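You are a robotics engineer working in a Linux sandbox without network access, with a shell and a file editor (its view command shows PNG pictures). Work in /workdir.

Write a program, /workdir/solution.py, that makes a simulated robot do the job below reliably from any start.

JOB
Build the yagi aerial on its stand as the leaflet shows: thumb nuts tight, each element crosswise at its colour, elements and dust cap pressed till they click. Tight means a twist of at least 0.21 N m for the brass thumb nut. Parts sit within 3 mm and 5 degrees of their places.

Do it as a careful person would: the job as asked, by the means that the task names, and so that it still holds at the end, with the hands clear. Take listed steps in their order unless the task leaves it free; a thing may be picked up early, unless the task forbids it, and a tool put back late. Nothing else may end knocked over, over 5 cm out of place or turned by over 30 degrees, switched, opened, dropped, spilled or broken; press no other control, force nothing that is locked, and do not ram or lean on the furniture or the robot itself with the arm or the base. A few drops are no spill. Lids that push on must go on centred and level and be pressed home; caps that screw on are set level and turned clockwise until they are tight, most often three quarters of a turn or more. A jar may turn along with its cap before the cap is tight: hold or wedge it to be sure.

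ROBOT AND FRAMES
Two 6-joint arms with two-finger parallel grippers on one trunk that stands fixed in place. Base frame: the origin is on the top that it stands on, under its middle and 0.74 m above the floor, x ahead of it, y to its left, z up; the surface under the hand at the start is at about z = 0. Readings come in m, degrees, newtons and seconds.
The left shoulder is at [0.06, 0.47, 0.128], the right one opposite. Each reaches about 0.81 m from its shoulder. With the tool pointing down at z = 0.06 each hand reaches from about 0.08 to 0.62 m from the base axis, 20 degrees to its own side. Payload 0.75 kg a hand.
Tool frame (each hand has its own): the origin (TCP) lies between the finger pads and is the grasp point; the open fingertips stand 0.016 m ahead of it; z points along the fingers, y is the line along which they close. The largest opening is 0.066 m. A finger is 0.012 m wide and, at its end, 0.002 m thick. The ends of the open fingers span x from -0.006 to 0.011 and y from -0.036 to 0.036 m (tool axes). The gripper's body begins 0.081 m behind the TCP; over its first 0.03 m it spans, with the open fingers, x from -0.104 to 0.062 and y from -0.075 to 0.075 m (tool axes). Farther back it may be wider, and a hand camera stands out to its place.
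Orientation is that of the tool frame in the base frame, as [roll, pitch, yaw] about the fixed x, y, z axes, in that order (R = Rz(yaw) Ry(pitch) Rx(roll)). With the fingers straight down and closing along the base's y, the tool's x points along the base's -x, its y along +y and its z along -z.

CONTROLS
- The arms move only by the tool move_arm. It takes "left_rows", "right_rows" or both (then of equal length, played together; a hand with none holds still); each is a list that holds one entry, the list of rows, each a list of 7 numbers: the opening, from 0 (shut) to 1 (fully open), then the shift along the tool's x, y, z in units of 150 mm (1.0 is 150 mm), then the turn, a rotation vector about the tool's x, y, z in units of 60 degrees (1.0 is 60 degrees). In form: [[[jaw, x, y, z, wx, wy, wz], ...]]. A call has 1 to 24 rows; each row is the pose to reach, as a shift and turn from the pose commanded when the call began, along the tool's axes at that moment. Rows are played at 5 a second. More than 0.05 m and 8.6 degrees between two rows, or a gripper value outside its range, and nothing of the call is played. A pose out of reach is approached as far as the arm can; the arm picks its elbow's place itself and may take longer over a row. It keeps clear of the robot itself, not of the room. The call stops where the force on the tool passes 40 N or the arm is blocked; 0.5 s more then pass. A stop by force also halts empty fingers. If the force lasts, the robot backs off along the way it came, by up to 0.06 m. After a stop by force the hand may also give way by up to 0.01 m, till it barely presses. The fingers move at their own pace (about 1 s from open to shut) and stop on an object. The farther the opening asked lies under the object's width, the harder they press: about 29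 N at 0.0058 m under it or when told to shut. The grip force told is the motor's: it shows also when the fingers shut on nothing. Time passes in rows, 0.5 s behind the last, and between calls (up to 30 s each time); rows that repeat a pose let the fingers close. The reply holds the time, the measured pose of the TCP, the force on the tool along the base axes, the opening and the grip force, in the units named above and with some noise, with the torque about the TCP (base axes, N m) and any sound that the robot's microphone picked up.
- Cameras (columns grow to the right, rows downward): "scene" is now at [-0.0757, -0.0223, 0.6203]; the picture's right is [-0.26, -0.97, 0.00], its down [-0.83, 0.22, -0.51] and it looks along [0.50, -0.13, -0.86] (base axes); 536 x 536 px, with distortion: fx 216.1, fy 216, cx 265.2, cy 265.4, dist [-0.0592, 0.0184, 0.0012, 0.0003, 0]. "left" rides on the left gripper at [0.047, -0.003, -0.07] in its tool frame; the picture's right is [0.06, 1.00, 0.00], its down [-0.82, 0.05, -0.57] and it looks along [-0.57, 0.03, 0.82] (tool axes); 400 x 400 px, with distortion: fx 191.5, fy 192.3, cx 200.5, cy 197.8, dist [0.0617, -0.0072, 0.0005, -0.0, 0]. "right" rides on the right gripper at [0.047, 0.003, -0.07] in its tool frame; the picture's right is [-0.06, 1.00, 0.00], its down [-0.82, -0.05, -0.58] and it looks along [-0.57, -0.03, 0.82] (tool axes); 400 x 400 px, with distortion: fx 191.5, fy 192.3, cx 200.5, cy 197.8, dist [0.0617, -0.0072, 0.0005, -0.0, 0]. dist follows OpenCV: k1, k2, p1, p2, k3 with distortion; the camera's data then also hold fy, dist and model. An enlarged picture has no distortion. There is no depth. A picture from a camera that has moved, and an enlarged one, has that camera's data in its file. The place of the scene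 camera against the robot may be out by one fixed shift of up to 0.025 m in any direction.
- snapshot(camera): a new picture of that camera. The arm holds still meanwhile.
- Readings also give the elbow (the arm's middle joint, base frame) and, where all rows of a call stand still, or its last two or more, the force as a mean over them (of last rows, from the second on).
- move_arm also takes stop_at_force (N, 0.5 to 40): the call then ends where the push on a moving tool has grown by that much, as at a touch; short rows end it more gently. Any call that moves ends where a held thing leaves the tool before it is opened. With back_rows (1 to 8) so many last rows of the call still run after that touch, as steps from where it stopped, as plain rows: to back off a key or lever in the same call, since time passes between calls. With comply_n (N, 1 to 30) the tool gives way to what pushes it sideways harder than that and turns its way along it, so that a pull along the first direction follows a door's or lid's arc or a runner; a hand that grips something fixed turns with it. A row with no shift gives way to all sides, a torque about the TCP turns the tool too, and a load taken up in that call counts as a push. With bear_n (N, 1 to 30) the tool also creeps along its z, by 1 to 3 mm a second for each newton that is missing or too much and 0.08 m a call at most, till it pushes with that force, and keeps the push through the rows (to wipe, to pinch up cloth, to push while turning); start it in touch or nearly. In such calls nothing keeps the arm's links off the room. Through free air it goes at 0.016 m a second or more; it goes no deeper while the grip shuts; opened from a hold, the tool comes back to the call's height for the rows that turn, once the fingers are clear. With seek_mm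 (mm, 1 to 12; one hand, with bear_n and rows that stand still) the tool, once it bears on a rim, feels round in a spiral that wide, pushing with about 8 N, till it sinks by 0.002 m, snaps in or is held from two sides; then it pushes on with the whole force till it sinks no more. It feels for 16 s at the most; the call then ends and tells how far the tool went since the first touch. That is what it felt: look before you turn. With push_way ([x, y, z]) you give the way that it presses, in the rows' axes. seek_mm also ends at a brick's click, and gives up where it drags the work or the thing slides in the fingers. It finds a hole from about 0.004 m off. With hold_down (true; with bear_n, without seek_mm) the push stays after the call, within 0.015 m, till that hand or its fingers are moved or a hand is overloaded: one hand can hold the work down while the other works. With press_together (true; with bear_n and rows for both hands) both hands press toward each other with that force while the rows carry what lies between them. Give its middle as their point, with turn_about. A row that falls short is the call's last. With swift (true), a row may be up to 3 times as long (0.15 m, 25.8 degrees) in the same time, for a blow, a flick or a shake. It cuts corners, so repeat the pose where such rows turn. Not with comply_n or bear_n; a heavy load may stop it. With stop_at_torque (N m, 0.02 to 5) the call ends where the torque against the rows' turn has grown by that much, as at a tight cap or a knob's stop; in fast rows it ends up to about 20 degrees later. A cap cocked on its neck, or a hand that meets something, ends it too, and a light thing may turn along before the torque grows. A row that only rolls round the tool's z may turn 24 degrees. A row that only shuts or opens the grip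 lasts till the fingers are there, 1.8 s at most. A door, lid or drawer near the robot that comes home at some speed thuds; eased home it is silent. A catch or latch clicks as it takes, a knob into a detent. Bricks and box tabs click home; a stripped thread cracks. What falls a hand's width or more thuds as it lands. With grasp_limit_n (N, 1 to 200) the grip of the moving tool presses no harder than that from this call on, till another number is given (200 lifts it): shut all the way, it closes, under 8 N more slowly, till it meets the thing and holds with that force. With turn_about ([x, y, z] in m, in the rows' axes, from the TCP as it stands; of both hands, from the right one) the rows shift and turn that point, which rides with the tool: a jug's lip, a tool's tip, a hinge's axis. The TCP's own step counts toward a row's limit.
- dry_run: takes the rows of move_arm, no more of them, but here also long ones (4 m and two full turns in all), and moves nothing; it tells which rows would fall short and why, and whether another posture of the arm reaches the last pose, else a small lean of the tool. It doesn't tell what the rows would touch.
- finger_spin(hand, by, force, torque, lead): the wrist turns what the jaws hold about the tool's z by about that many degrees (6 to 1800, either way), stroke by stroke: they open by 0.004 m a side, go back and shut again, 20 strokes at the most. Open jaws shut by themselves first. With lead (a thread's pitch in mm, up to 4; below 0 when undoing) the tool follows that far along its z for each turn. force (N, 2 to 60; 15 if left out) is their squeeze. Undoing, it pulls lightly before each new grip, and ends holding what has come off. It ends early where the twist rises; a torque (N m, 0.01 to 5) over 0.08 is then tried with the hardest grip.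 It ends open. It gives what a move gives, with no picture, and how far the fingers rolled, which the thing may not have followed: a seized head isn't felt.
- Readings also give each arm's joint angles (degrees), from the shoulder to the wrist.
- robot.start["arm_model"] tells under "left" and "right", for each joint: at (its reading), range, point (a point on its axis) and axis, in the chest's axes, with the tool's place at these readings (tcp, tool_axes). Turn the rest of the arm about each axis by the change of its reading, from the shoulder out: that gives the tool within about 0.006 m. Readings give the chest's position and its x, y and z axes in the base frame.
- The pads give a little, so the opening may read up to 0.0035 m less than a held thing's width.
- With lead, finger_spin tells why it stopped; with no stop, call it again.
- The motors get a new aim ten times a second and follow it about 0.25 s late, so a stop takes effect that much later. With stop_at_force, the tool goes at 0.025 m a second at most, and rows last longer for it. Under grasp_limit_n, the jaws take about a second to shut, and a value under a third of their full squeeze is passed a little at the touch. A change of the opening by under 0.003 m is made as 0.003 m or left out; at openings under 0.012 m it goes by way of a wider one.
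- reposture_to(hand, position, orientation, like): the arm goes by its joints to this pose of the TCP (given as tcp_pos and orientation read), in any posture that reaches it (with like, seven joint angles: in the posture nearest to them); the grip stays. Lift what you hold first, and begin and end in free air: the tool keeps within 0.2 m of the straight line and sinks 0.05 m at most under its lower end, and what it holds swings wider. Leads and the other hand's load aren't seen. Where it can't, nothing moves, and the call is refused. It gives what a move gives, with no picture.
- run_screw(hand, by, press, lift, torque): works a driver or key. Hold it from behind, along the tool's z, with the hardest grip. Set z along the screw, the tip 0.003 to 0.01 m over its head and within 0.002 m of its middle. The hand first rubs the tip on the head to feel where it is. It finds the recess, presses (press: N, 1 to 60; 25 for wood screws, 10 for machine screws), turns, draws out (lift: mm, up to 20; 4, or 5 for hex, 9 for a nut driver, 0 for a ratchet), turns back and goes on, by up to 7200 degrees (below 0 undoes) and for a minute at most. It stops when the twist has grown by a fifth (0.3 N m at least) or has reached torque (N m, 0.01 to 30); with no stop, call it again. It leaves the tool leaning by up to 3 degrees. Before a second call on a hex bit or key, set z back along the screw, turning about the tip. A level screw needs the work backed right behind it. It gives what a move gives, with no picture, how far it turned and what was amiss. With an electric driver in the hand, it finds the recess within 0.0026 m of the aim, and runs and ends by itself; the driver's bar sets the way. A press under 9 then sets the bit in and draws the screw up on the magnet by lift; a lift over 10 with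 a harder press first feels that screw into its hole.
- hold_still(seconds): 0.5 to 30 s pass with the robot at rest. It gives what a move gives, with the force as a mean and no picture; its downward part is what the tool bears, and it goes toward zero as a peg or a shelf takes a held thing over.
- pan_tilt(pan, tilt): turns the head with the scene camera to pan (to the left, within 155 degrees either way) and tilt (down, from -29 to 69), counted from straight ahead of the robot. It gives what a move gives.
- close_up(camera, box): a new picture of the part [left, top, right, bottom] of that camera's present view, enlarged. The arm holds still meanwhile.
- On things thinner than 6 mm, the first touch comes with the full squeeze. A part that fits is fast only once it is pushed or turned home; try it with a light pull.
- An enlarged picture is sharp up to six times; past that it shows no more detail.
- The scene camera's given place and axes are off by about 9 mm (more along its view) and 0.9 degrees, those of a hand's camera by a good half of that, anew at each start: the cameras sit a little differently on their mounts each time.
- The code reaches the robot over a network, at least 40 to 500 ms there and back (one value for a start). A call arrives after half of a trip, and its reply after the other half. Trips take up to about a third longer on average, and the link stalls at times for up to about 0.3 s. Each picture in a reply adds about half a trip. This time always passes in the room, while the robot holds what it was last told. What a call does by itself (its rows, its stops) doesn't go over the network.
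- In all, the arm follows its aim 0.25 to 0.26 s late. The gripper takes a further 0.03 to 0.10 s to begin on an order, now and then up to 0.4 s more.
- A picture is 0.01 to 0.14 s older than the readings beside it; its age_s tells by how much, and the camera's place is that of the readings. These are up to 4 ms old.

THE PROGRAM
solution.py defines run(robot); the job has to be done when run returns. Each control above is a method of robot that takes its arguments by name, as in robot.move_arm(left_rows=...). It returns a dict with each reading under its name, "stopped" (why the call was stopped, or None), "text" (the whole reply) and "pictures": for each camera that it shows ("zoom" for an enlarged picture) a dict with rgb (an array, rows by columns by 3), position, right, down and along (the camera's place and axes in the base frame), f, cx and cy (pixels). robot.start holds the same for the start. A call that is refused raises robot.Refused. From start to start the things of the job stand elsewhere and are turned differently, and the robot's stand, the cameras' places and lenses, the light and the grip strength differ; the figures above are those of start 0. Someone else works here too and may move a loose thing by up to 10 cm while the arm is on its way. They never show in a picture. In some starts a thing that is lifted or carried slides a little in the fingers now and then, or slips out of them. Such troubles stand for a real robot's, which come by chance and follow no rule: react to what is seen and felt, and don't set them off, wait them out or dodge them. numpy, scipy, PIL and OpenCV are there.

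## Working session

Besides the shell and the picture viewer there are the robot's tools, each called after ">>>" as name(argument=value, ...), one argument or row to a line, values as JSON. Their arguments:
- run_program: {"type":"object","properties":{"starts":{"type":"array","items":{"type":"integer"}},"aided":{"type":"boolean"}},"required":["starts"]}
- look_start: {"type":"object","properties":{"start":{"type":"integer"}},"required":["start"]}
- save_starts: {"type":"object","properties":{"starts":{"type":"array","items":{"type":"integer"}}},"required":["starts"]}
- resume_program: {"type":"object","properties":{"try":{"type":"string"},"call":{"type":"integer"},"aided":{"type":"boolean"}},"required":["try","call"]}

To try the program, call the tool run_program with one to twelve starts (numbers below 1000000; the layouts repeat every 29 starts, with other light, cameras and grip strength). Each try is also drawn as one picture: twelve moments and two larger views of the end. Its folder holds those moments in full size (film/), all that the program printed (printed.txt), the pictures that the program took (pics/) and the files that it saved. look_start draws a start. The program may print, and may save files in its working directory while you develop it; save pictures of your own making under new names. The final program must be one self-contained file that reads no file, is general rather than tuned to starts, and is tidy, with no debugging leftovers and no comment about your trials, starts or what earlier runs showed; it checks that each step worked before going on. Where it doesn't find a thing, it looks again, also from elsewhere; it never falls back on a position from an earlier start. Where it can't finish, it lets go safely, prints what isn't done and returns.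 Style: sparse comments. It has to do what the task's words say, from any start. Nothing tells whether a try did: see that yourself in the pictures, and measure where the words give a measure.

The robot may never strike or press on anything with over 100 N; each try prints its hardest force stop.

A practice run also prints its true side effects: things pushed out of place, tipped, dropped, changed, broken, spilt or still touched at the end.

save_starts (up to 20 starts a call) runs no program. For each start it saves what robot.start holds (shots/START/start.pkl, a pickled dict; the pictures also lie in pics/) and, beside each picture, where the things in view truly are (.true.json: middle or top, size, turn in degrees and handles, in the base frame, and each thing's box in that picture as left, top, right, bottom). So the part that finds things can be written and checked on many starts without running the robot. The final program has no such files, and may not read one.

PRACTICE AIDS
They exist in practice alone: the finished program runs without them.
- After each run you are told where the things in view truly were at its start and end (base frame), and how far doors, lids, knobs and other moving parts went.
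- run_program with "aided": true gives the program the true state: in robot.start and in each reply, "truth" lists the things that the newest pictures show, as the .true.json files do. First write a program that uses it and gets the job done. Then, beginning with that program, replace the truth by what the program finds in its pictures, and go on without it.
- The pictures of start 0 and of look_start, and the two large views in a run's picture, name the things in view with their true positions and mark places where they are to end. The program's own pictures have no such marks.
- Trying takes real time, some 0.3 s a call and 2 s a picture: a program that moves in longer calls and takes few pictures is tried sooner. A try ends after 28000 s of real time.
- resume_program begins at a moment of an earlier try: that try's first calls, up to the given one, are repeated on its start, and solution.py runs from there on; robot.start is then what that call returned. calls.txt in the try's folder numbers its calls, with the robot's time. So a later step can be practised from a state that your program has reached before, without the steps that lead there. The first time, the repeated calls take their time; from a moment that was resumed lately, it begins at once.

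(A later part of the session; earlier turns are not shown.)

```bash
cd /workdir; for r in 24 31; do echo == $r; sed -n '/STEP 20 /,$p' runs/051_start$r/log.txt | cut -c1-170 | head -75; done
```

```text
== 24
[1171] STEP 20 press on the dust cap
[1176] fetch cap [427.28 357.77   7.14] cost 0.053
[1178] pick cap left score 0.784 shift [ 0.01 -0.39  0.57 -0.27  0.27  0.39] low 0.52
[1180] pick cap left score 0.768 shift [ 0.13 -0.23  0.17 -0.98  0.61  0.25] low 0.552
[1190]    at [ 0.74 -0.24 -0.58 -0.13 -0.22 -0.12] [5.7, -2.0, -3.8]
[1191]    width 15.0 16.0
[1193]    hold cap 0.77 [-0.42  1.32  0.89  0.12 -0.47 -0.01] loose 0.772 [-0.52  0.9  -1.08]
[1193] TROUBLE no free way for the left arm
[1200] fetch cap [426.8  357.42   7.17] cost 0.312
[1202] pick cap left score 0.784 shift [ 0.39  0.06  0.46 -0.1   0.73  0.14] low 0.429
[1204] pick cap left score 0.765 shift [-0.   -0.56  0.29 -0.94  0.66  0.07] low 0.52
[1207]    at [ 0.11 -0.35 -0.45  0.26  0.01 -0.21] [-2.3, 1.3, 2.5]
[1208]    width 15.0 16.0
[1210]    hold cap 0.76 [-0.17  0.09  1.34  0.25 -0.47 -0.  ] loose 0.771 [-0.37  1.44 -1.33]
[1210] TROUBLE no free way for the left arm
[1217] fetch cap [425.73 357.88   7.17] cost 0.277
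[1219] pick cap left score 0.753 shift [ 0.13  0.2   0.71 -0.14 -0.54 -0.19] low 0.644
[1221] pick cap left score 0.76 shift [ 0.11 -0.22  0.04 -0.87 -0.96 -0.03] low 0.44
[1223]    at [ 0.29  0.17 -0.18 -0.09  0.12  0.04] [2.3, -0.8, 5.3]
[1224]    width 15.0 16.0
[1226]    hold cap 0.765 [-0.52  0.64  1.12  0.16 -0.46  0.  ] loose 0.779 [-0.67  1.23 -1.  ]
[1226] TROUBLE no free way for the left arm
[1233] fetch cap [424.17 358.67   7.18] cost 0.259
[1235] pick cap left score 0.777 shift [ 0.23  0.01  0.8   0.24  1.31 -0.03] low 0.838
[1237] pick cap left score 0.79 shift [-0.19 -0.02 -0.22 -0.32  1.02 -0.39] low 0.467
[1244]    at [ 0.61  0.57  0.39  0.13  0.03 -0.16] [1.6, -0.6, 5.2]
[1245]    width 15.0 16.0
[1247]    hold cap 0.742 [-0.    0.12  1.03  0.31 -0.48 -0.  ] loose 0.755 [-0.11  1.05 -1.09]
[1247] TROUBLE no free way for the left arm
[1254] fetch cap [422.8  360.74   7.13] cost 0.788
[1257] pick cap left score 0.785 shift [ 0.36 -0.43  0.55  1.08 -1.17 -0.42] low 0.585
[1259] pick cap left score 0.768 shift [-0.4  -0.23  0.34  0.69 -0.75 -0.55] low 0.849
[1267]    at [-0.04 -0.59 -0.44 -0.12 -0.24 -0.27] [3.6, -1.3, -4.1]
[1268]    width 14.7 16.0
[1270]    hold cap 0.758 [-0.69 -0.38  1.07  0.29 -0.57  0.  ] loose 0.771 [-0.89  1.1  -1.65]
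[1270] TROUBLE no free way for the left arm
[1277] fetch cap [423.39 360.95   7.19] cost 0.312
[1279] pick cap left score 0.756 shift [-1.49  0.34  0.66 -0.04 -0.24 -1.18] low 0.624
[1281] pick cap left score 0.736 shift [-0.03  0.07  0.33  0.33 -1.25 -0.39] low 0.79
[1285]    at [-0.68  0.12  0.08 -0.01 -0.02 -0.19] [1.7, -0.3, 4.2]
[1286]    width 15.0 16.0
[1288]    hold cap 0.758 [-0.57  1.21  1.49  0.03 -0.46 -0.  ] loose 0.757 [-0.72  1.59 -1.07]
[1288] TROUBLE no free way for the left arm
[1295] fetch cap [419.11 362.09   7.02] cost 0.177
[1297] pick cap left score 0.811 shift [ 0.4   0.12  0.52  0.95 -0.46 -0.16] low 0.393
[1299] pick cap left score 0.806 shift [-0.06  0.18  0.04  0.86 -0.7  -0.39] low 0.289
[1302]    at [-0.07  0.4  -1.12  0.07  0.17 -0.35] [0.2, 0.2, -6.1]
[1303]    width 15.0 16.0
[1305]    hold cap 0.767 [ 0.09 -0.53  0.72  0.22 -0.58  0.  ] loose 0.778 [-0.12  0.67 -1.97]
[1305] TROUBLE no free way for the left arm
[1312] fetch cap [418.21 363.4    7.18] cost 0.593
[1314] pick cap left score 0.773 shift [-1.32 -0.21  0.78  0.4   0.37 -0.79] low 0.767
[1316] pick cap left score 0.763 shift [-0.01  0.2  -0.03  1.07 -0.15 -0.37] low 0.615
[1318]    at [-0.04 -0.15  0.76 -0.02  0.12  0.06] [1.3, -1.1, 4.5]
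[1319]    width 15.0 16.0
[1321]    hold cap 0.749 [ 0.02  1.05  1.49  0.22 -0.51 -0.01] loose 0.753 [-0.16  1.53 -1.45]
[1321] TROUBLE no free way for the left arm
[1321] FAILED 20 no free way for the left arm
[1321] CHECKPOINT fail calls 1321 clock 2024.7 real 2179 cpu 70
== 31
[1121] STEP 20 press on the dust cap
[1121] fetch cap [ 72.68 258.49   7.13] cost 0.627
[1125] pick cap left score 0.755 shift [ 2.82  0.29  1.08  0.4  -1.82  0.32] low 1.072
[1127] pick cap left score 0.718 shift [-0.05  0.17  0.3   0.25 -1.25  0.85] low 1.269
[1130]    at [ 0.12  0.39 -1.48  0.13 -0.13  0.2 ] [0.1, 1.6, 3.3]
[1131]    width 14.8 16.0
[1133]    hold cap 0.751 [-0.79  0.67  1.16 -0.05 -0.55 -0.  ] loose 0.762 [-0.98  1.18 -1.63]
[1135]    hold cap 0.771 [-0.16  0.03  0.03 -0.06 -0.46 -0.  ] loose 0.78 [-0.25 -0.07 -1.27]
[1136]    site 0.591 [ 0.85 -1.78  0.21  0.05 -0.01 -0.06]
[1139]    hover [ 0.02  1.17 11.45]
[1141]    hover [ 1.06  0.1  11.52]
[1143]    hover [-0.09  0.44 11.37]
[1145]    hold cap 0.509 [ 3.2  -0.29 -1.91 -0.16  0.06 -0.  ] loose 0.807 [ 4.48 -0.14 25.66]
[1145]    set [  2.08  -6.34  11.41 -25.51  -6.82  -0.21] [4.2, -10.0, 16.7]
[1146] TROUBLE the cap does not go on
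[1155] fetch cap [ 74.5  258.15   7.17] cost 0.084
[1157] pick cap left score 0.78 shift [-0.9  -0.18  0.89  0.42  0.29 -0.21] low 0.854
[1159] pick cap left score 0.779 shift [-0.04  0.07  0.27  1.14 -0.06  0.11] low 1.05
[1164]    at [-0.59 -0.6   0.27 -0.33  0.06  0.06] [1.5, -0.7, 4.8]
[1165]    width 14.8 16.0
[1167]    hold cap 0.749 [-1.26  0.3   0.88  0.02 -0.54  0.  ] loose 0.762 [-1.44  0.95 -1.36]
[1169]    hold cap 0.775 [-0.1  -0.03 -0.05  0.16 -0.38  0.  ] loose 0.783 [-0.23 -0.02 -1.02]
[1170]    site 0.611 [ 0.5  -1.98  0.17  0.04  0.   -0.03]
[1173]    hover [ 2.58  2.55 11.05]
[1175]    hover [ 0.82  1.08 13.77]
[1177]    hover [ 0.31 -0.35 15.26]
[1179]    hold cap 0.56 [ 2.7  -0.25 -1.93 -0.03  0.29 -0.  ] loose 0.801 [ 3.09  0.35 17.01]
[1179]    set [  1.82  -5.47  10.2  -16.99  -4.7    0.01] [1.9, -4.4, 14.6]
[1180] TROUBLE the cap does not go on
[1189] fetch cap [ 75.29 257.01   7.16] cost 0.234
[1191] pick cap left score 0.82 shift [-1.5  -1.14  0.75  0.37 -0.26 -0.18] low 0.685
[1193] pick cap left score 0.785 shift [-0.17  0.25 -0.12  0.99 -0.51 -0.23] low 0.553
[1199]    at [-1.24  0.08  0.19 -0.08 -0.09 -0.05] [1.2, 1.1, 3.6]
[1200]    width 14.8 16.0
[1202]    hold cap 0.755 [-1.06  1.37  0.68  0.2  -0.55  0.  ] loose 0.769 [-1.25  0.71 -1.58]
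[1204]    hold cap 0.764 [-0.    0.02 -0.22 -0.11 -0.42  0.  ] loose 0.774 [-0.06 -0.37 -1.16]
[1205]    site 0.607 [ 1.1  -1.84 -0.04 -0.02  0.02 -0.1 ]
[1208]    hover [ 0.83  1.28 11.8 ]
[1210]    hover [-0.81 -0.06 11.53]
[1212]    hover [-1.11 -0.14 11.43]
[1214]    hover [ 0.65 -0.12 11.84]
[1216]    hover [ 0.99  0.27 12.34]
[1218]    hold cap 0.493 [ 2.9  -0.23 -2.04  0.22  0.23  0.  ] loose 0.81 [ 4.03 -0.3  23.54]
[1218]    set [  1.99  -6.14  11.54 -23.46  -6.57  -0.27] [4.5, -7.4, 15.7]
[1219] TROUBLE the cap does not go on
[1228] fetch cap [ 73.77 251.95   7.17] cost 0.201
[1230] pick cap left score 0.784 shift [-1.59 -0.71  1.08  0.7   0.42 -0.52] low 1.051
[1232] pick cap left score 0.753 shift [ 0.13  0.25  0.11  1.12 -0.43 -0.59] low 1.057
[1239]    at [-0.6  -0.23 -0.76  0.24 -0.08 -0.03] [-0.6, 3.6, 1.0]
[1240]    width 14.8 16.0
[1242]    hold cap 0.746 [-1.15  0.28  0.96  0.12 -0.6  -0.  ] loose 0.767 [-1.41  1.07 -1.75]
[1244]    hold cap 0.749 [ 0.05  0.02  0.88 -0.02 -0.38 -0.  ] loose 0.757 [-0.06  0.94 -0.82]
[1245]    site 0.604 [ 0.84 -1.79  0.5   0.02 -0.1  -0.08]
[1248]    hover [-0.12  0.95 11.1 ]
[1250]    hover [-0.29 -0.17 11.15]
[1252]    hold cap 0.673 [ 1.49 -0.11 -1.47 -0.02  0.3  -0.  ] loose 0.788 [1.36 0.22 7.8 ]
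[1252]    set [ 1.75 -4.23  9.24 -8.47 -2.42  0.31] [2.3, -5.4, 11.8]
[1254]    hover [ 0.45  1.53 11.21]
[1256]    hover [-0.61 -0.34 12.56]
[1258]    hover [ 0.21 -0.12  8.71]
[1260]    hold cap 0.774 [-0.   -0.04 -0.07  0.07 -0.15 -0.01] loose 0.775 [ 0.01 -0.09 -0.13]
[1260]    set [-0.02 -1.63  8.25 -0.14 -0.19 -0.02] [10.2, -19.7, 5.4]
[1262]    hover [-0.28  0.48 10.44]
[1264]    hover [ 0.21 -0.41 14.75]
[1266]    hold cap 0.755 [-0.12 -0.02 -0.06  0.05 -0.61 -0.01] loose 0.775 [-0.24 -0.23 -1.81]
[1266]    set [-0.86 -1.74  8.09  0.1   0.03 -0.17] [8.6, -19.3, 4.6]
[1266] TROUBLE the cap does not go on
[1274] fetch cap [ 72.64 245.89   7.18] cost 0.263
[1276] pick cap left score 0.821 shift [-1.5   0.86  0.67  1.14  0.15 -0.21] low 0.655
[1278] pick cap left score 0.796 shift [ 0.01 -0.01  0.1   0.99 -0.72 -0.63] low 0.722
[1285]    at [ 0.43 -0.14  0.55  0.04  0.11 -0.05] [-1.3, -1.0, 5.5]
[1286]    width 14.8 16.0
[1288]    hold cap 0.77 [-0.98 -0.53  0.6  -0.07 -0.61  0.  ] loose 0.785 [-1.15  0.56 -1.74]
[1290]    hold cap 0.761 [-0.13  0.    0.11 -0.   -0.39  0.  ] loose 0.769 [-0.22  0.02 -1.12]
[1291]    site 0.602 [ 0.81 -1.72  0.22  0.01  0.01 -0.07]
```

```bash
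cd /workdir && for r in runs/051_start* runs/049_start28; do echo $r; grep -E "TROUBLE|passed its" $r/log.txt | cut -c1-110 | sed 's/^\[[0-9]*\]//' | sort | uniq -c; done; grep -n -B5 -A3 "passed its" runs/051_start45/log.txt | cut -c1-170 | head -70
```

```text
runs/051_start23
      1  TROUBLE the blue part is not where it was
runs/051_start24
      8  TROUBLE no free way for the left arm
      1  TROUBLE the blue element does not go into its socket
      1  TROUBLE the fingers do not get round the yellow part
runs/051_start25
      1  TROUBLE stopped in row 15 (left hand): the held thing left the tool; the commanded pose is now the measu
runs/051_start26
      1  TROUBLE the fingers do not get round the yellow part
runs/051_start27
      1  TROUBLE the nut part is not where it was
      1  TROUBLE the yellow part is not where it was
runs/051_start31
      7  TROUBLE the cap does not go on
      1  TROUBLE the fingers do not get round the cap part
runs/051_start45
      1    SAY 442 stopped in row 2 (left hand): the force on the tool passed its limit at 48 N (the readings are from
      1    SAY 513 stopped in row 5 (left hand): the force on the tool passed its limit at 41 N (the readings are from
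      1    SAY 515 stopped in row 2 (left hand): the force on the tool passed its limit at 40 N (the readings are from
      1    SAY 516 stopped in row 2 (left hand): the force on the tool passed its limit at 42 N (the readings are from
      4  TROUBLE the black part is not where it was
      3  TROUBLE the fingers do not get round the black part
runs/051_start51
runs/049_start28
      1  TROUBLE the fingers do not get round the red part
152-[427] TROUBLE the black part is not where it was
153-[429] fetch black [302.03 372.54   9.65] cost 99
154-[430] restage black left width 0.033 open 0.039 cost 1.633 from [302.03 372.54   9.65] to [370.91 205.25   6.  ] 0 0
155-[432] pick black left score 0.537 shift [-0.41  0.73  1.68  1.81  2.26 -0.19] low 5.1
156-[434] pick black left score 0.557 shift [-0.04 -0.28 -2.12 -5.45  0.72 -1.98] low 1.587
157:   SAY 442 stopped in row 2 (left hand): the force on the tool passed its limit at 48 N (the readings are from after the stop); the commanded pose is now the measured
158-[444]    at [ 1.44 -3.04  6.49 -0.53 -0.98  0.69] [-2.0, -5.6, 32.4]
159-[445] TROUBLE the fingers do not get round the black part
160-[472] fetch black [301.   373.92   7.23] cost 99
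--
170-[500] TROUBLE the fingers do not get round the black part
171-[502] fetch black [301.11 373.2   10.46] cost 99
172-[502] restage black left width 0.033 open 0.042 cost 1.633 from [301.11 373.2   10.46] to [370.91 205.25   6.  ] 0 0
173-[504] pick black left score 0.632 shift [-0.22  0.12 -1.8  -1.94 -3.79  1.66] low 0.506
174-[506] pick black left score 0.616 shift [ 0.13 -0.18 -0.06 -1.11  0.56 -0.43] low 0.117
175:   SAY 513 stopped in row 5 (left hand): the force on the tool passed its limit at 41 N (the readings are from after the stop); the commanded pose is now the measured
176:   SAY 515 stopped in row 2 (left hand): the force on the tool passed its limit at 40 N (the readings are from after the stop); the commanded pose is now the measured
177:   SAY 516 stopped in row 2 (left hand): the force on the tool passed its limit at 42 N (the readings are from after the stop); the commanded pose is now the measured
178-[516]    at [ 2.33 -0.86  7.52 -0.51 -0.51  0.52] [-4.2, -0.2, 0.8]
179-[517] TROUBLE the fingers do not get round the black part
180-[522] fetch black [300.23 373.71   8.55] cost 99
```

```bash
cd /workdir; ls; wc -l src/*
```

```text
B.pkl
D.pkl
__pycache__
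build.sh
c_parts_old.py
cal.pkl
cal2.pkl
cal3.py
calib_dev.py
common.py
cp.py
dev.py
ed.py
lg.sh
mont.py
pics
pics.py
res.sh
runs
shots
snaps.py
solution.py
src
src_bak1
src_bak2
src_bak3
st.py
start0
survey.py
t.py
t1.py
t2.py
v
   175 src/a_kin.py
   317 src/b_fit.py
   159 src/c_parts.py
   183 src/d_arm.py
   255 src/e_see.py
   340 src/f_cell.py
   435 src/g_hands.py
   508 src/h_job.py
    43 src/x1.py
    21 src/x2.py
    37 src/x3.py
    14 src/x4.py
     2 src/x5.py
     3 src/x6.py
     5 src/x7.py
     5 src/x8.py
    40 src/xbase.py
    60 src/xdev.py
  2602 total
```

```bash
cd /workdir; cat src/h_job.py
```

```text
TWIST = 0.3


class Job(Hands):
    """The steps of the leaflet."""

    def __init__(self, robot):
        super().__init__(robot)
        self.bias = {}

    def seat(self):
        return self.stand.T @ frame([0, 0, SEAT])

    def socket(self, slot):
        return self.seat() @ frame([SOCKETS[slot], 0, 0], rz(math.pi))

    def home(self, kind):
        """Where the first part of a kind belongs."""
        return self.socket(ORDER.index(kind)) if kind in ORDER else self.seat() if kind == 'nut' else raised(self.socket(1), 0.021)

    def get_ready(self):
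        for arm in self.arms:
            arm.sync()
            arm.follow([arm.q - np.eye(6)[1] * np.clip(3 * (0.27 - arm.pose()[2, 3]), 0.03, 0.2)])
        self.find_fixtures()
        self.calibrate()
        for x in (0, 160, 320, 470):
            self.inspect(apply(self.stand.T, mm(x, 0, 10)), span=0.24)

    def clear_site(self):
        """Moves the parts that would be hard to get at beside the finished aerial."""
        aerial = [Thing('boom', self.seat())] + [Thing(kind, self.socket(slot)) for slot, kind in enumerate(ORDER)]
        fixed = self.body + self.furniture + [self.stand] + aerial
        checked = []
        while len(checked) < 25 and self.failures < 4:
            apart = {t: gap(t.shape, t.T, aerial, 0.11) for t in self.parts if not t.built and t not in checked}
            part = max((t for t in apart if apart[t] < 0.11), key=apart.get, default=None)
            if part is None:
                return
            checked.append(part)
            if self.confirm(part):
                easy = any(cost < 2.5 for cost, _, _ in self.choices(part.T, grasps(part.kind, tumbled(part.kind, part.T)), fixed, count=1))
                self.debug('site', part.kind, part.middle * 1e3, 'easy', easy)
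                if not easy and self.carriers(part):
                    self.restage(part, self.takers(part.kind, self.home(part.kind)), part.middle, aerial)

    def boom_fit(self, arm, T, xs, slack, turn, held=False):
        """The boom's pose from views of the stretches at xs."""
        views = [arm.look(apply(T, [x, 0, 0]), span, held) for x, span in xs]
        covers = arm.fingers(held) + ([] if held else self.stand.solids[3:5])
        guesses = [T @ frame([shift, 0, 0]) for shift in ((-0.02, 0, 0.02) if slack > 0.006 else (0,))]
        prior = about(doubt(slack, turn, T[:3, :3]), apply(T, [xs[0][0], 0, 0]), T[:3, 3])
        fits = [best_fit(views[0], SHAPES['boom'], [G], views[0].pixels(min(2 * slack, 0.014), apply(T, [xs[0][0], 0, 0])), prior, covers) for G in guesses]
        fit = max(fits, key=lambda fit: fit.score + 0.03 * marks_match(views, fit.T))
        return fit_shape(views, SHAPES['boom'], fit.T, prior, covers, (8, 5, 3), anchor=T)

    def boom_grasp(self, middle, goal):
        """An arm, a grasp near middle (mm) that serves till goal, and the roll that this grasp gives the boom."""
        boom, options, axis = self.boom, [], frame(mm(0, 0, -10))
        for arm, shift, tilt, lean, side in itertools.product(self.arms, (0, -12, 12), (0, 15, -15, 28, -28), (0, 9, -9, 15, -15), (1, -1)):
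            grasp = Grasp(mm(middle + shift, 0, -15 + 5 * abs(math.sin(tilt * RAD)) + abs(lean) / 6), ry(tilt * RAD) @ -EZ, EY * side, 22)
            roll = axis @ frame(R=rx(lean * RAD)) @ inv(axis)
            ends = [arm.solve(T @ grasp.T) for T in (boom.T @ roll, goal, raised(goal, 0.04))]
            if all(q is not None and q[2] > 0.4 for q in ends) and not (lean and boom.T[2, 3] > 0.04):
                cost = abs(shift) / 10 + abs(tilt) / 20 + abs(lean) / 3 + 0.5 * (side > 0) + 2.5 * max(0, 1.0 - min(q[2] for q in ends))
                options.append((cost + 0.1 * self.effort(ends[0], ends[1]) + self.dice.uniform(0, 0.7) * self.failures, arm, grasp, roll))
        for _, arm, grasp, roll in sorted(options, key=lambda o: o[0]):
            if self.reachable(arm, boom.T @ roll @ grasp.T, grasp.opening, self.things(boom), True) > 0.003:
                return arm, grasp, roll
        raise Trouble('there is no way to take the boom')

    def boom_views(self, hold, scale=1.0):
        """The stretches of the boom that the camera of a hand with this hold shows."""
        x, ahead = inv(hold)[0, 3], -np.sign(hold[0, 0])
        return [(x + 0.01 * ahead, 0.13 * scale)] + [(x + 0.16 * ahead, 0.1 * scale)] * bool(0 < x + 0.16 * ahead < 0.46)

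    def check_boom_hold(self, arm):
        fit = self.boom_fit(arm, arm.hold, self.boom_views(arm.hold), 0.003, (1, 3, 1), True)
        self.debug('   hold', fit.score, between(arm.hold, fit.T) * [1e3, 1e3, 1e3, 57, 57, 57])
        if fit.score < 0.35 or arm.width < 0.015:
            raise Trouble('the boom has slipped')
        arm.hold = fit.T

    def take_boom(self, middle, goal):
        """Grips the boom near middle (mm) so that the hand can bring it to goal."""
        boom = self.boom
        arm, grasp, roll = self.boom_grasp(middle, goal)
        grasp.T = roll @ grasp.T
        self.debug('boom', arm.hand, grasp.T[:3, 3] * 1e3, grasp.T[:3, 2])
        arm.jaw = 1.0
        self.travel(arm, next((q for q in (arm.solve(backed(boom.T @ grasp.T, d)) for d in (0.07, 0.05, BACK)) if q is not None), None))
        for distance, slack in ((0.035, 0.012), (0.02, 0.003)):
            fit = self.boom_fit(arm, boom.T, self.boom_views(inv(grasp.T), 1.5), slack, (1, 1, 2))
            self.debug('   fit', fit.score, between(boom.T, fit.T) * [1e3, 1e3, 1e3, 57, 57, 57])
            if fit.score < 0.4:
                self.boom = None
                raise Trouble('the boom is not where it was')
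            boom.put(fit.T)
            arm.move(backed(boom.T @ grasp.T, distance))
            arm.jaw = grasp.opening / WIDEST
        arm.move(boom.T @ grasp.T, 0.005)
        arm.settle(boom.T @ grasp.T, 0.001, tries=2)
        arm.take(boom)
        arm.hold = arm.hold @ roll
        for part in self.parts:
            part.sure &= gap(part.shape, part.T, [boom], 0.01) >= 0.01
        return arm

    def wiggle(self, arm, top, bottom, radius, turns=2):
        """Lowers the load from one pose to the other along a spiral, so that it finds its way in."""
        poses = [shifted(nudged(top, between(top, bottom) * t), rz(2 * math.pi * turns * t) @ EX * radius * min(1, 2.5 * t, 8 * (1 - t)))
                 for t in np.linspace(0, 1, 8 * turns + 1)[1:]]
        path = [arm.solve(T @ inv(arm.hold), 0) for T in poses]
        if any(q is None for q in path):
            raise Trouble('a pose is out of reach')
        return arm.follow(path, False)

    def sloping(self, seat, rise, along=0.0):
        """The boom with its far end on the rest block and its drilled end raised."""
        pivot = frame(mm(55, 0, -17))
        return seat @ frame([along, 0, rise]) @ pivot @ frame(R=ry(math.atan2(rise, 0.353))) @ inv(pivot)

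    def bring_boom(self):
        """Rests the boom on the stand, its holes short of the studs."""
        goal = self.sloping(self.seat(), 0.0323, 0.012)
        arm = self.take_boom(228, goal)
        arm.move(raised(arm.pose(), 0.05))
        self.check_boom_hold(arm)
        self.travel(arm, arm.solve(raised(goal, 0.025) @ inv(arm.hold), 0))
        self.check_boom_hold(arm)
        arm.move(raised(goal, 0.008) @ inv(arm.hold))
        arm.move(raised(goal, -0.001) @ inv(arm.hold), 0.002)
        self.check_boom_hold(arm)
        self.debug('   down', between(goal, arm.pose() @ arm.hold) * [1e3, 1e3, 1e3, 57, 57, 57], arm.reply[arm.hand + '_wrist_force'])
        self.release(arm, 0.04)

    def thread_boom(self):
        """Takes the resting boom between its holes and lets it down over the studs."""
        arm = self.take_boom(27, self.seat())
        studs, holes = apply(self.stand.T, mm(27, 0, 40)), mm(40, 0, -17)
        arm.move(raised(arm.pose(), 0.004), 0.002)
        for radius in (0.0004, 0.0015, 0.003):
            self.check_boom_hold(arm)
            seat = self.site(arm, studs, 0.2, [self.stand]) @ self.seat()
            above = self.sloping(seat, 0.0365)
            arm.move(above @ inv(arm.hold), 0.003)
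            arm.settle(above @ inv(arm.hold), 0.0006, apply(arm.hold, holes))
            self.snap('above')
            self.wiggle(arm, above, self.sloping(seat, 0.023), radius)
            self.check_boom_hold(arm)
            self.debug('   wiggle', radius * 1e3, (apply(inv(seat) @ arm.pose() @ arm.hold, holes) - holes) * 1e3, arm.reply[arm.hand + '_wrist_force'])
            if (apply(inv(seat) @ arm.pose() @ arm.hold, holes) - holes)[2] < 0.0285:
                break
            arm.move(above @ inv(arm.hold), 0.003)
        else:
            raise Trouble('the boom does not go onto the studs')
        self.wiggle(arm, self.sloping(seat, 0.023), self.sloping(seat, -0.002), 0.0003)
        self.debug('   down', (apply(inv(seat) @ arm.pose() @ arm.hold, holes) - holes) * 1e3, arm.reply[arm.hand + '_wrist_force'])
        self.release(arm, 0.036)
        fit = self.boom_fit(arm, seat, [(0.035, 0.16)], 0.003, 1)
        miss = apply(inv(seat) @ fit.T, holes) - holes
        self.debug('   seated', fit.score, miss * 1e3, between(seat, fit.T)[3:] * 57)
        self.boom.put(fit.T)
        if fit.score < 0.35 or (abs(miss) > mm(7, 4, 4)).any():
            raise Trouble('the boom does not lie on the stand')
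        self.boom.put(self.seat())
        self.boom.built = True

    def mount_boom(self):
        for _ in range(3):
            if self.boom is None:
                self.survey()
        if self.boom is None:
            raise Trouble('the boom is not to be seen')
        if np.linalg.norm(self.boom.T[:3, 3] - self.seat()[:3, 3]) > 0.06 or self.boom.T[2, 3] < 0.05:
            self.bring_boom()
        self.thread_boom()

    def straighten_boom(self, within=0.0009):
        """Centres the boom's far end on its rest block by shutting the fingers round it there; returns whether it was moved."""
        arm, grasp, _ = self.boom_grasp(394, self.seat())
        end, bias, arm.jaw = mm(394, 0, 0), 0.0, 0.8
        self.travel(arm, arm.solve(backed(self.seat() @ grasp.T, 0.04), 0))
        for tries in range(5):
            seat = self.site(arm, apply(self.seat(), end), 0.18, [self.stand]) @ self.seat()
            fit = self.boom_fit(arm, seat, [(end[0], 0.18)], 0.004, 0.5)
            miss = apply(inv(seat) @ fit.T, end) - end
            self.debug('   straight', arm.hand, fit.score, miss * 1e3)
            if fit.score > 0.35 and abs(miss[1]) < (0.001 + 0.0002 * tries if tries else within):
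                return tries > 0
            bias -= 0.5 * np.clip(miss[1], -0.003, 0.003) * bool(tries)
            goal = seat @ frame([0, bias, 0.004]) @ grasp.T
            arm.move(goal, 0.006)
            arm.settle(goal, 0.0005, mm(0, 0, 12))
            arm.grip(0)
            arm.grip(0.05)
            arm.move(backed(goal, 0.036))
        raise Trouble('the boom does not lie straight')

    def upright_poses(self, arm, home, hold, yaws):
        """Poses of a round part at home, one for each heading of the camera at which the arm gets it there."""
        found = []
        for yaw in yaws:
            T = home @ frame(R=rz(yaw * RAD - heading(-inv(hold)[:3, 0])))
            qs = [arm.solve(raised(T, height) @ inv(hold), 6 * RAD) for height in (0, 0.04)]
            if all(q is not None and q[2] > 0.45 for q in qs):
                found.append((qs[0][5] * arm.chain.side, T))
        return [T for _, T in sorted(found, key=lambda f: f[0])]

    def site(self, arm, place, span, marks):
        """The shift of the fixed things marks near a place, as this arm's readings have it just now."""
        view, shape = arm.look(place, span), joined(*((t.shape, shifted(t.T, -place)) for t in marks))
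        fit = best_fit(view, shape, [frame(place)], view.pixels(0.006, place), doubt((0.003, 0.003, 0.002), 0.3), self.covers(arm, place, *marks), 1, (9, 6, 4, 3))
        self.debug('   site', fit.score, between(frame(place), fit.T) * [1e3, 1e3, 1e3, 57, 57, 57])
        if fit.score < 0.3:
            raise Trouble('the aerial is not made out')
        return fit.T @ frame(-place)

    def takers(self, kind, home):
        """Each (arm, grasp) that can bring a part of this kind to home."""
        if kind in COLOUR:
            vertical = [g for g in grasps(kind) if g.cost == 0]
            return [(arm, g) for arm in self.arms if self.upright_poses(arm, home, inv(vertical[0].T), range(0, 360, 90)) for g in vertical]
        found = []
        for arm, grasp in itertools.product(self.arms, slanted(kind)):
            qs = [arm.solve(raised(home, height) @ grasp.T, 7 * RAD) for height in (0, 0.04)]
            if all(q is not None and q[2] > 0.7 and q[4] > 0.3 for q in qs):
                found.append((arm, grasp))
        return found

    def set_over(self, kind, home, top, span, marks):
        """Brings a round part down over the pin that stands top high on home."""
        arm = self.fetch(kind, self.takers(kind, home), home[:3, 3])
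        T = self.upright_poses(arm, home, arm.hold, range(0, 360, 15))[0]
        self.travel(arm, arm.solve(shifted(T, (T @ inv(arm.hold))[:3, 0] * 0.028 + EZ * (top + 0.016)) @ inv(arm.hold), 0))
        self.check_hold(arm)
        T = shifted(self.site(arm, home[:3, 3], span, marks) @ T, self.bias.setdefault(kind, np.zeros(3)))
        arm.move(raised(T, top + 0.012) @ inv(arm.hold))
        for radius in (0, 0.0015, 0.0025):
            for _ in range(5):
                arm.move(raised(T, top + 0.007) @ inv(arm.hold), 0.004)
                arm.move(raised(T, top + 0.002) @ inv(arm.hold), 0.002)
                self.debug('   hover', between(T, arm.pose() @ arm.hold)[:3] * 1e3)
                if np.linalg.norm((arm.pose() @ arm.hold - T)[:2, 3]) < 0.0005:
                    break
            self.wiggle(arm, raised(T, top + 0.002), raised(T, top - 0.006), radius)
            self.check_hold(arm)
            at = arm.pose() @ arm.hold
            self.debug('   set', between(T, at) * [1e3, 1e3, 1e3, 57, 57, 57], arm.reply[arm.hand + '_wrist_force'])
            if at[2, 2] < math.cos(10 * RAD):
                self.bias[kind] -= 0.0008 * unit(at[:3, 2] * [1, 1, 0])
                arm.move(raised(arm.pose(), 0.02))
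                break
            if at[2, 3] - T[2, 3] < top - 0.0023:
                return arm, T
        raise Trouble('the %s does not go on' % kind)

    def find_nut(self, arm, nut, place):
        fit = self.refit(arm.look(place + 0.01 * EZ, 0.07), nut, frame(place), 0.003, 1, arm.fingers())
        if fit.score < 0.5:
            self.forget(nut, place)
            raise Trouble('the nut has left the stud')
        return fit.T[:3, 3]

    def wrench(self, arm):
        """Turns the gripped nut on by small steps; returns the twist (N m) that it has borne."""
        twists, borne = [0.0], 0.0
        while len(twists) < 12 and borne < TWIST + 0.01:
            arm.roll(2.5 * RAD, rest=2)
            twists.append(arm.reply[arm.hand + '_torque'][2])
            borne = np.mean(sorted(twists)[-2:])
        self.debug('   wrench', np.array(twists), arm.reply[arm.hand + '_wrist_force'])
        return borne

    def screw(self, arm, nut, seat):
        """Turns the nut down its stud in long strokes of the wrist, and then tight."""
        side, limit = arm.chain.side, 165 * RAD
        seen = self.find_nut(arm, nut, seat + 0.005 * EZ)
        arm.roll(-math.pi if arm.q[5] * side > 0 else math.pi)
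        centre, seated, firm = (seen + self.find_nut(arm, nut, seen)) / 2, False, 0
        for _ in range(22):
            height, twist, level = seen[2] - seat[2], 0.0, seen[2] + 0.0205
            if arm.pose()[2, 3] < level - 0.002:
                arm.move(raised(arm.pose(), 0.004))
            arm.roll(-limit - arm.q[5] * side if not seated else min(0, 90 * RAD - arm.q[5] * side) - 7 * RAD)
            for within in (0.0007, 0.0014):
                arm.settle(frame([*centre[:2], level], pointing(heading(-arm.pose()[:3, 0]))), within, tries=3)
            arm.grip(0)
            if seated:
                twist = self.wrench(arm)
                seated, firm = twist > 0.15, firm + (twist > 0.15)
            else:
                if height > 0.0075:
                    arm.move(raised(arm.pose(), -0.002), learn=False)
                seated = arm.roll(limit - arm.q[5] * side, (23 if height > 0.0028 else 11) * RAD, stop_at_torque=0.15)
                self.debug('   roll', seated, arm.q[5] * side / RAD, arm.reply[arm.hand + '_torque'], arm.reply[arm.hand + '_wrist_force'], arm.pose()[:3, 3] * 1e3)
            arm.grip(0.044)
            seen = self.find_nut(arm, nut, np.r_[centre[:2], seen[2]])
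            self.debug('   height', (seen - seat) * 1e3)
            if seen[2] - seat[2] < 0.003 and twist >= (TWIST if firm < 3 else 0.27):
                return
        raise Trouble('the thumb nut does not get tight')

    def fasten(self, x):
        home, marks = self.seat() @ frame([x, 0, 0]), [self.stand, self.boom]
        nut = self.landed('nut', home)
        if nut:
            arm, grasp = self.takers('nut', home)[0]
            arm.jaw, T = 0.67, self.upright_poses(arm, home, inv(grasp.T), range(0, 360, 15))[0]
            self.travel(arm, arm.solve(raised(T @ grasp.T, 0.04), 0))
            seat = self.site(arm, home[:3, 3], 0.16, marks) @ T
            arm.move(raised(seat @ grasp.T, 0.02))
        else:
            arm, seat = self.set_over('nut', home, 0.0123, 0.16, marks)
            nut, arm.load = arm.load, None
            nut.put(home)
            nut.built = True
            arm.roll(165 * RAD - arm.q[5] * arm.chain.side, stop_at_torque=0.15)
        try:
            arm.grip(0.044)
            self.screw(arm, nut, seat[:3, 3])
        finally:
            arm.grip(0.044)
            arm.move(raised(arm.pose(), 0.03))

    def clamp_boom(self):
        """Tightens the outer nut, and anew if the boom had turned under it and was put right."""
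        for _ in range(3):
            self.fasten(STUDS[0])
            if not self.straighten_boom(0.0018):
                return
        raise Trouble('the boom turns with the thumb nut')

    def sight_socket(self, arm, slot, known, turn=0.7, covered=False):
        """Measures the hold and the socket in one picture; returns the socket as this arm's readings have it just now."""
        view = self.check_hold(arm, turn, self.boom.solids)
        place, offset = known[:3, 3], inv(self.boom.T) @ self.socket(slot)
        guess = frame(place, self.socket(slot)[:3, :3]) @ inv(offset)
        prior = about(doubt(0.003, 0.7), place, guess[:3, 3])
        fit = best_fit(view, socket_shape(slot), [guess], view.pixels(0.009, place), prior, self.covers(arm, place, self.boom), 1, (12, 8, 5, 3))
        home = fit.T @ offset
        rel = inv(home) @ arm.pose() @ arm.hold
        self.debug('   boom', fit.score, between(self.socket(slot), home) * [1e3, 1e3, 1e3, 57, 57, 57], 'tip', (apply(rel, mm(0, 0, -12)) + mm(0, 0, 12)) * 1e3, rotvec(rel[:3, :3]) * 57, arm.reply[arm.hand + '_wrist_force'])
        if fit.score < 0.35 and not covered:
            raise Trouble('the socket is not made out')
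        return known if fit.score < 0.35 else home

    def insert(self, arm, slot):
        """Lowers the held element till its peg stands in the socket; returns the socket's pose."""
        home, tip, drift = self.socket(slot), -PEG * EZ, np.zeros(3)
        self.travel(arm, arm.solve(raised(home, 0.034) @ inv(arm.hold), 0))
        home = self.sight_socket(arm, slot, home)
        for tries in range(6):
            arm.move(raised(home, 0.018) @ inv(arm.hold), 0.004)
            home = self.sight_socket(arm, slot, home, 3 if tries else 1)
            aim = shifted(home, -drift)
            arm.move(raised(aim, 0.015) @ inv(arm.hold), 0.004)
            self.debug('   settle', arm.settle(raised(aim, 0.015) @ inv(arm.hold), 0.0008, apply(arm.hold, tip)) * 1e3)
            arm.move(raised(aim, 0.008) @ inv(arm.hold), 0.002, learn=False)
            self.debug('   low', (apply(inv(home) @ arm.pose() @ arm.hold, tip) - tip) * 1e3)
            for force, stir in ((6, 0), (8, 0.0012)):
                arm.bear(arm.pose(), force, apply(arm.hold, tip), stir)
                home = self.sight_socket(arm, slot, home, 2, True)
                T = arm.pose() @ arm.hold
                miss = apply(T, tip) - apply(home, tip)
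                if miss[2] < 0.0075 and np.linalg.norm((T - home)[:2, 3]) < 0.004:
                    return home
                if np.linalg.norm(miss[:2]) > 0.002:
                    break
            drift = np.clip(drift + 0.3 * miss * [1, 1, 0], -0.0015, 0.0015)
            arm.move(raised(arm.pose(), 0.017 - miss[2]), 0.004, learn=False)
        raise Trouble('the %s element does not go into its socket' % ORDER[slot])

    def push(self, arm, T, point, forces):
        """Presses this point of the tool down toward where T has it, harder each time, till it clicks."""
        for force in forces:
            if arm.clicked or arm.bear(T, force, point):
                break
            self.debug('   bear', force, arm.reply[arm.hand + '_wrist_force'], arm.reply[arm.hand + '_torque'], between(T, arm.pose()) * [1e3, 1e3, 1e3, 57, 57, 57])
        arm.follow([arm.q], False)

    def leave(self, arm, seen, home):
        """Pushes the load, which stands in its place, as hard as the grip safely allows, and lets go."""
        part = arm.load
        self.push(arm, seen @ inv(arm.hold), arm.hold[:3, 3], (9,))
        self.release(arm, arm.width + 0.011, 0.03)
        part.put(home)
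        part.built, part.clicked = True, arm.clicked

    def perch(self, arm, part):
        """Looks for a part at its place on the aerial; returns its pose if it stands there, and takes it for loose if it leans."""
        home, view, covers = part.T, arm.look(part.middle, 0.1), self.covers(arm, part.middle, part)
        fit = self.refit(view, part, raised(home, 0.004), 0.004, 2, covers)
        if part.kind in ORDER and (fit.score < 0.52 or np.linalg.norm((fit.T - home)[:2, 3]) > 0.005):
            guesses = [home @ frame(-3 * MM * EZ, rz(yaw * RAD) @ ry(pitch * RAD)) @ frame(mm(-6 * (pitch > 70) + 6 * (pitch < -70), 0, 12))
                       for pitch in (-90, -60, -40, -20, 20, 40, 60, 90) for yaw in (0, -20, 20)]
            leaning = best_fit(view, part.shape, guesses, view.pixels(0.012, part.middle), doubt((0.008, 0.008, 0.004), 12), covers, 5,
                               paint=view.paint[PAINT.get(part.kind, part.kind)])
            if leaning.score > max(0.6, fit.score + 0.1) and gap(part.shape, leaning.T, [t for t in self.parts if t.built and t is not part]) > -0.003:
                fit = leaning
        self.debug('perch', part.kind, arm.hand, fit.score, painted(view, part.kind, fit.T, covers), between(home, fit.T) * [1e3, 1e3, 1e3, 57, 57, 57])
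        if fit.score < 0.5 or painted(view, part.kind, fit.T, covers) < 0.4:
            return None
        if fit.T[2, 2] > 0.97:
            return fit.T if np.linalg.norm((fit.T - home)[:2, 3]) < (0.009 if part.kind in ORDER else 0.005) else None
        self.parts.append(Thing(part.kind, fit.T, sure=True))
        self.parts = [t for t in self.parts if t is not part]
        raise Trouble('the %s part has fallen over' % part.kind)

    def press(self, part):
        """Presses a part that stands in its place with the shut fingertips till it clicks."""
        top, tip, seen = EZ * part.shape.points[:, 2].max(), mm(3.2, 0, 16), False
        pokes = [Grasp(top, -EZ, rz(a * RAD) @ EY, 0, abs(a) / 180) for a in (0, 90, -90, 180)]
        for _, arm, poke in self.choices(part.T, pokes, self.things(part), count=3):
            arm.jaw, arm.clicked = 0.6, False
            self.travel(arm, arm.solve(backed(part.T @ poke.T, 0.025), 0))
            T = self.perch(arm, part)
            if T is None:
                continue
            goal, arm.jaw, seen = frame(apply(T, top) - top, part.T[:3, :3]) @ poke.T, 0.0, True
            arm.move(backed(goal, 0.007), 0.004)
            arm.settle(backed(goal, 0.007), 0.001, tip)
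            arm.move(goal, 0.003, learn=False)
            self.push(arm, raised(goal, -0.003), tip, (10, 17, 23, 28, 33))
            arm.move(backed(goal, 0.03))
            part.clicked = arm.clicked
            if part.clicked:
                return
        if not seen:
            self.forget(part, part.middle)
        raise Trouble('the %s part does not click' % part.kind)

    def standing(self, home):
        return next((t for t in self.parts if t.built and np.allclose(t.T[:3, 3], home[:3, 3])), None)

    def landed(self, kind, home):
        """The part that stands on home, also if it got there by slipping from the fingers."""
        if not self.standing(home) and any(np.linalg.norm((p - home[:3, 3])[:2]) < 0.03 for p in self.lost):
            part, lost, self.lost = Thing(kind, home), self.lost, []
            if self.perch(self.view(home[:3, 3]) or self.arms[0], part) is None:
                self.lost = lost
            else:
                part.built = True
                self.parts.append(part)
        return self.standing(home)

    def mount_element(self, slot):
        home = self.socket(slot)
        if not self.landed(ORDER[slot], home):
            arm = self.fetch(ORDER[slot], self.takers(ORDER[slot], home), home[:3, 3])
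            arm.clicked = False
            self.leave(arm, self.insert(arm, slot), home)
        if not self.standing(home).clicked:
            self.press(self.standing(home))

    def mount_cap(self):
        home = self.home('cap')
        if not self.landed('cap', home):
            for arm in self.arms:
                arm.clicked = False
            marks = [self.standing(self.socket(slot)) for slot in range(3)]
            self.leave(*self.set_over('cap', home, 0.01, 0.11, marks), home)
        if not self.standing(home).clicked:
            self.press(self.standing(home))

    def steps(self):
        return ([('find the stand', self.get_ready), ('clear the stand', self.clear_site), ('put the boom on the studs', self.mount_boom),
                 ('straighten the boom', self.straighten_boom), ('clear the bench beside the boom', self.clear_site)]
                + [('tighten thumb nut 1', self.clamp_boom), ('tighten thumb nut 2', functools.partial(self.fasten, STUDS[1]))]
                + [('press in element %d (%s)' % (k + 1, kind), functools.partial(self.mount_element, k)) for k, kind in enumerate(ORDER)]
                + [('press on the dust cap', self.mount_cap), ('take the hands clear', self.withdraw)])

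    def withdraw(self):
        for arm in self.arms:
            if arm.load:
                self.put_back(arm)
        for arm in self.arms:
            self.park(arm)

    def attempt(self, step, tries=8):
        """Runs a step, again after each mishap; returns what went wrong if it never works."""
        for self.failures in range(tries):
            try:
                for arm in self.arms:
                    if arm.load:
                        self.put_back(arm)
                step()
                return None
            except (Trouble, self.robot.Refused) as error:
                why = str(error)
                self.debug('TROUBLE', why)
                if self.weary():
                    break
        return why


def run(robot):
    job = Job(robot)
    steps = job.steps()
    for k, (name, step) in enumerate(steps):
        why = job.attempt(step)
        if why:
            job.attempt(job.withdraw, 2)
            print('Stopped: %s. Not done: %s.' % (why, '; '.join(name for name, _ in steps[k:])))
            return
    print('The aerial is built.')
```

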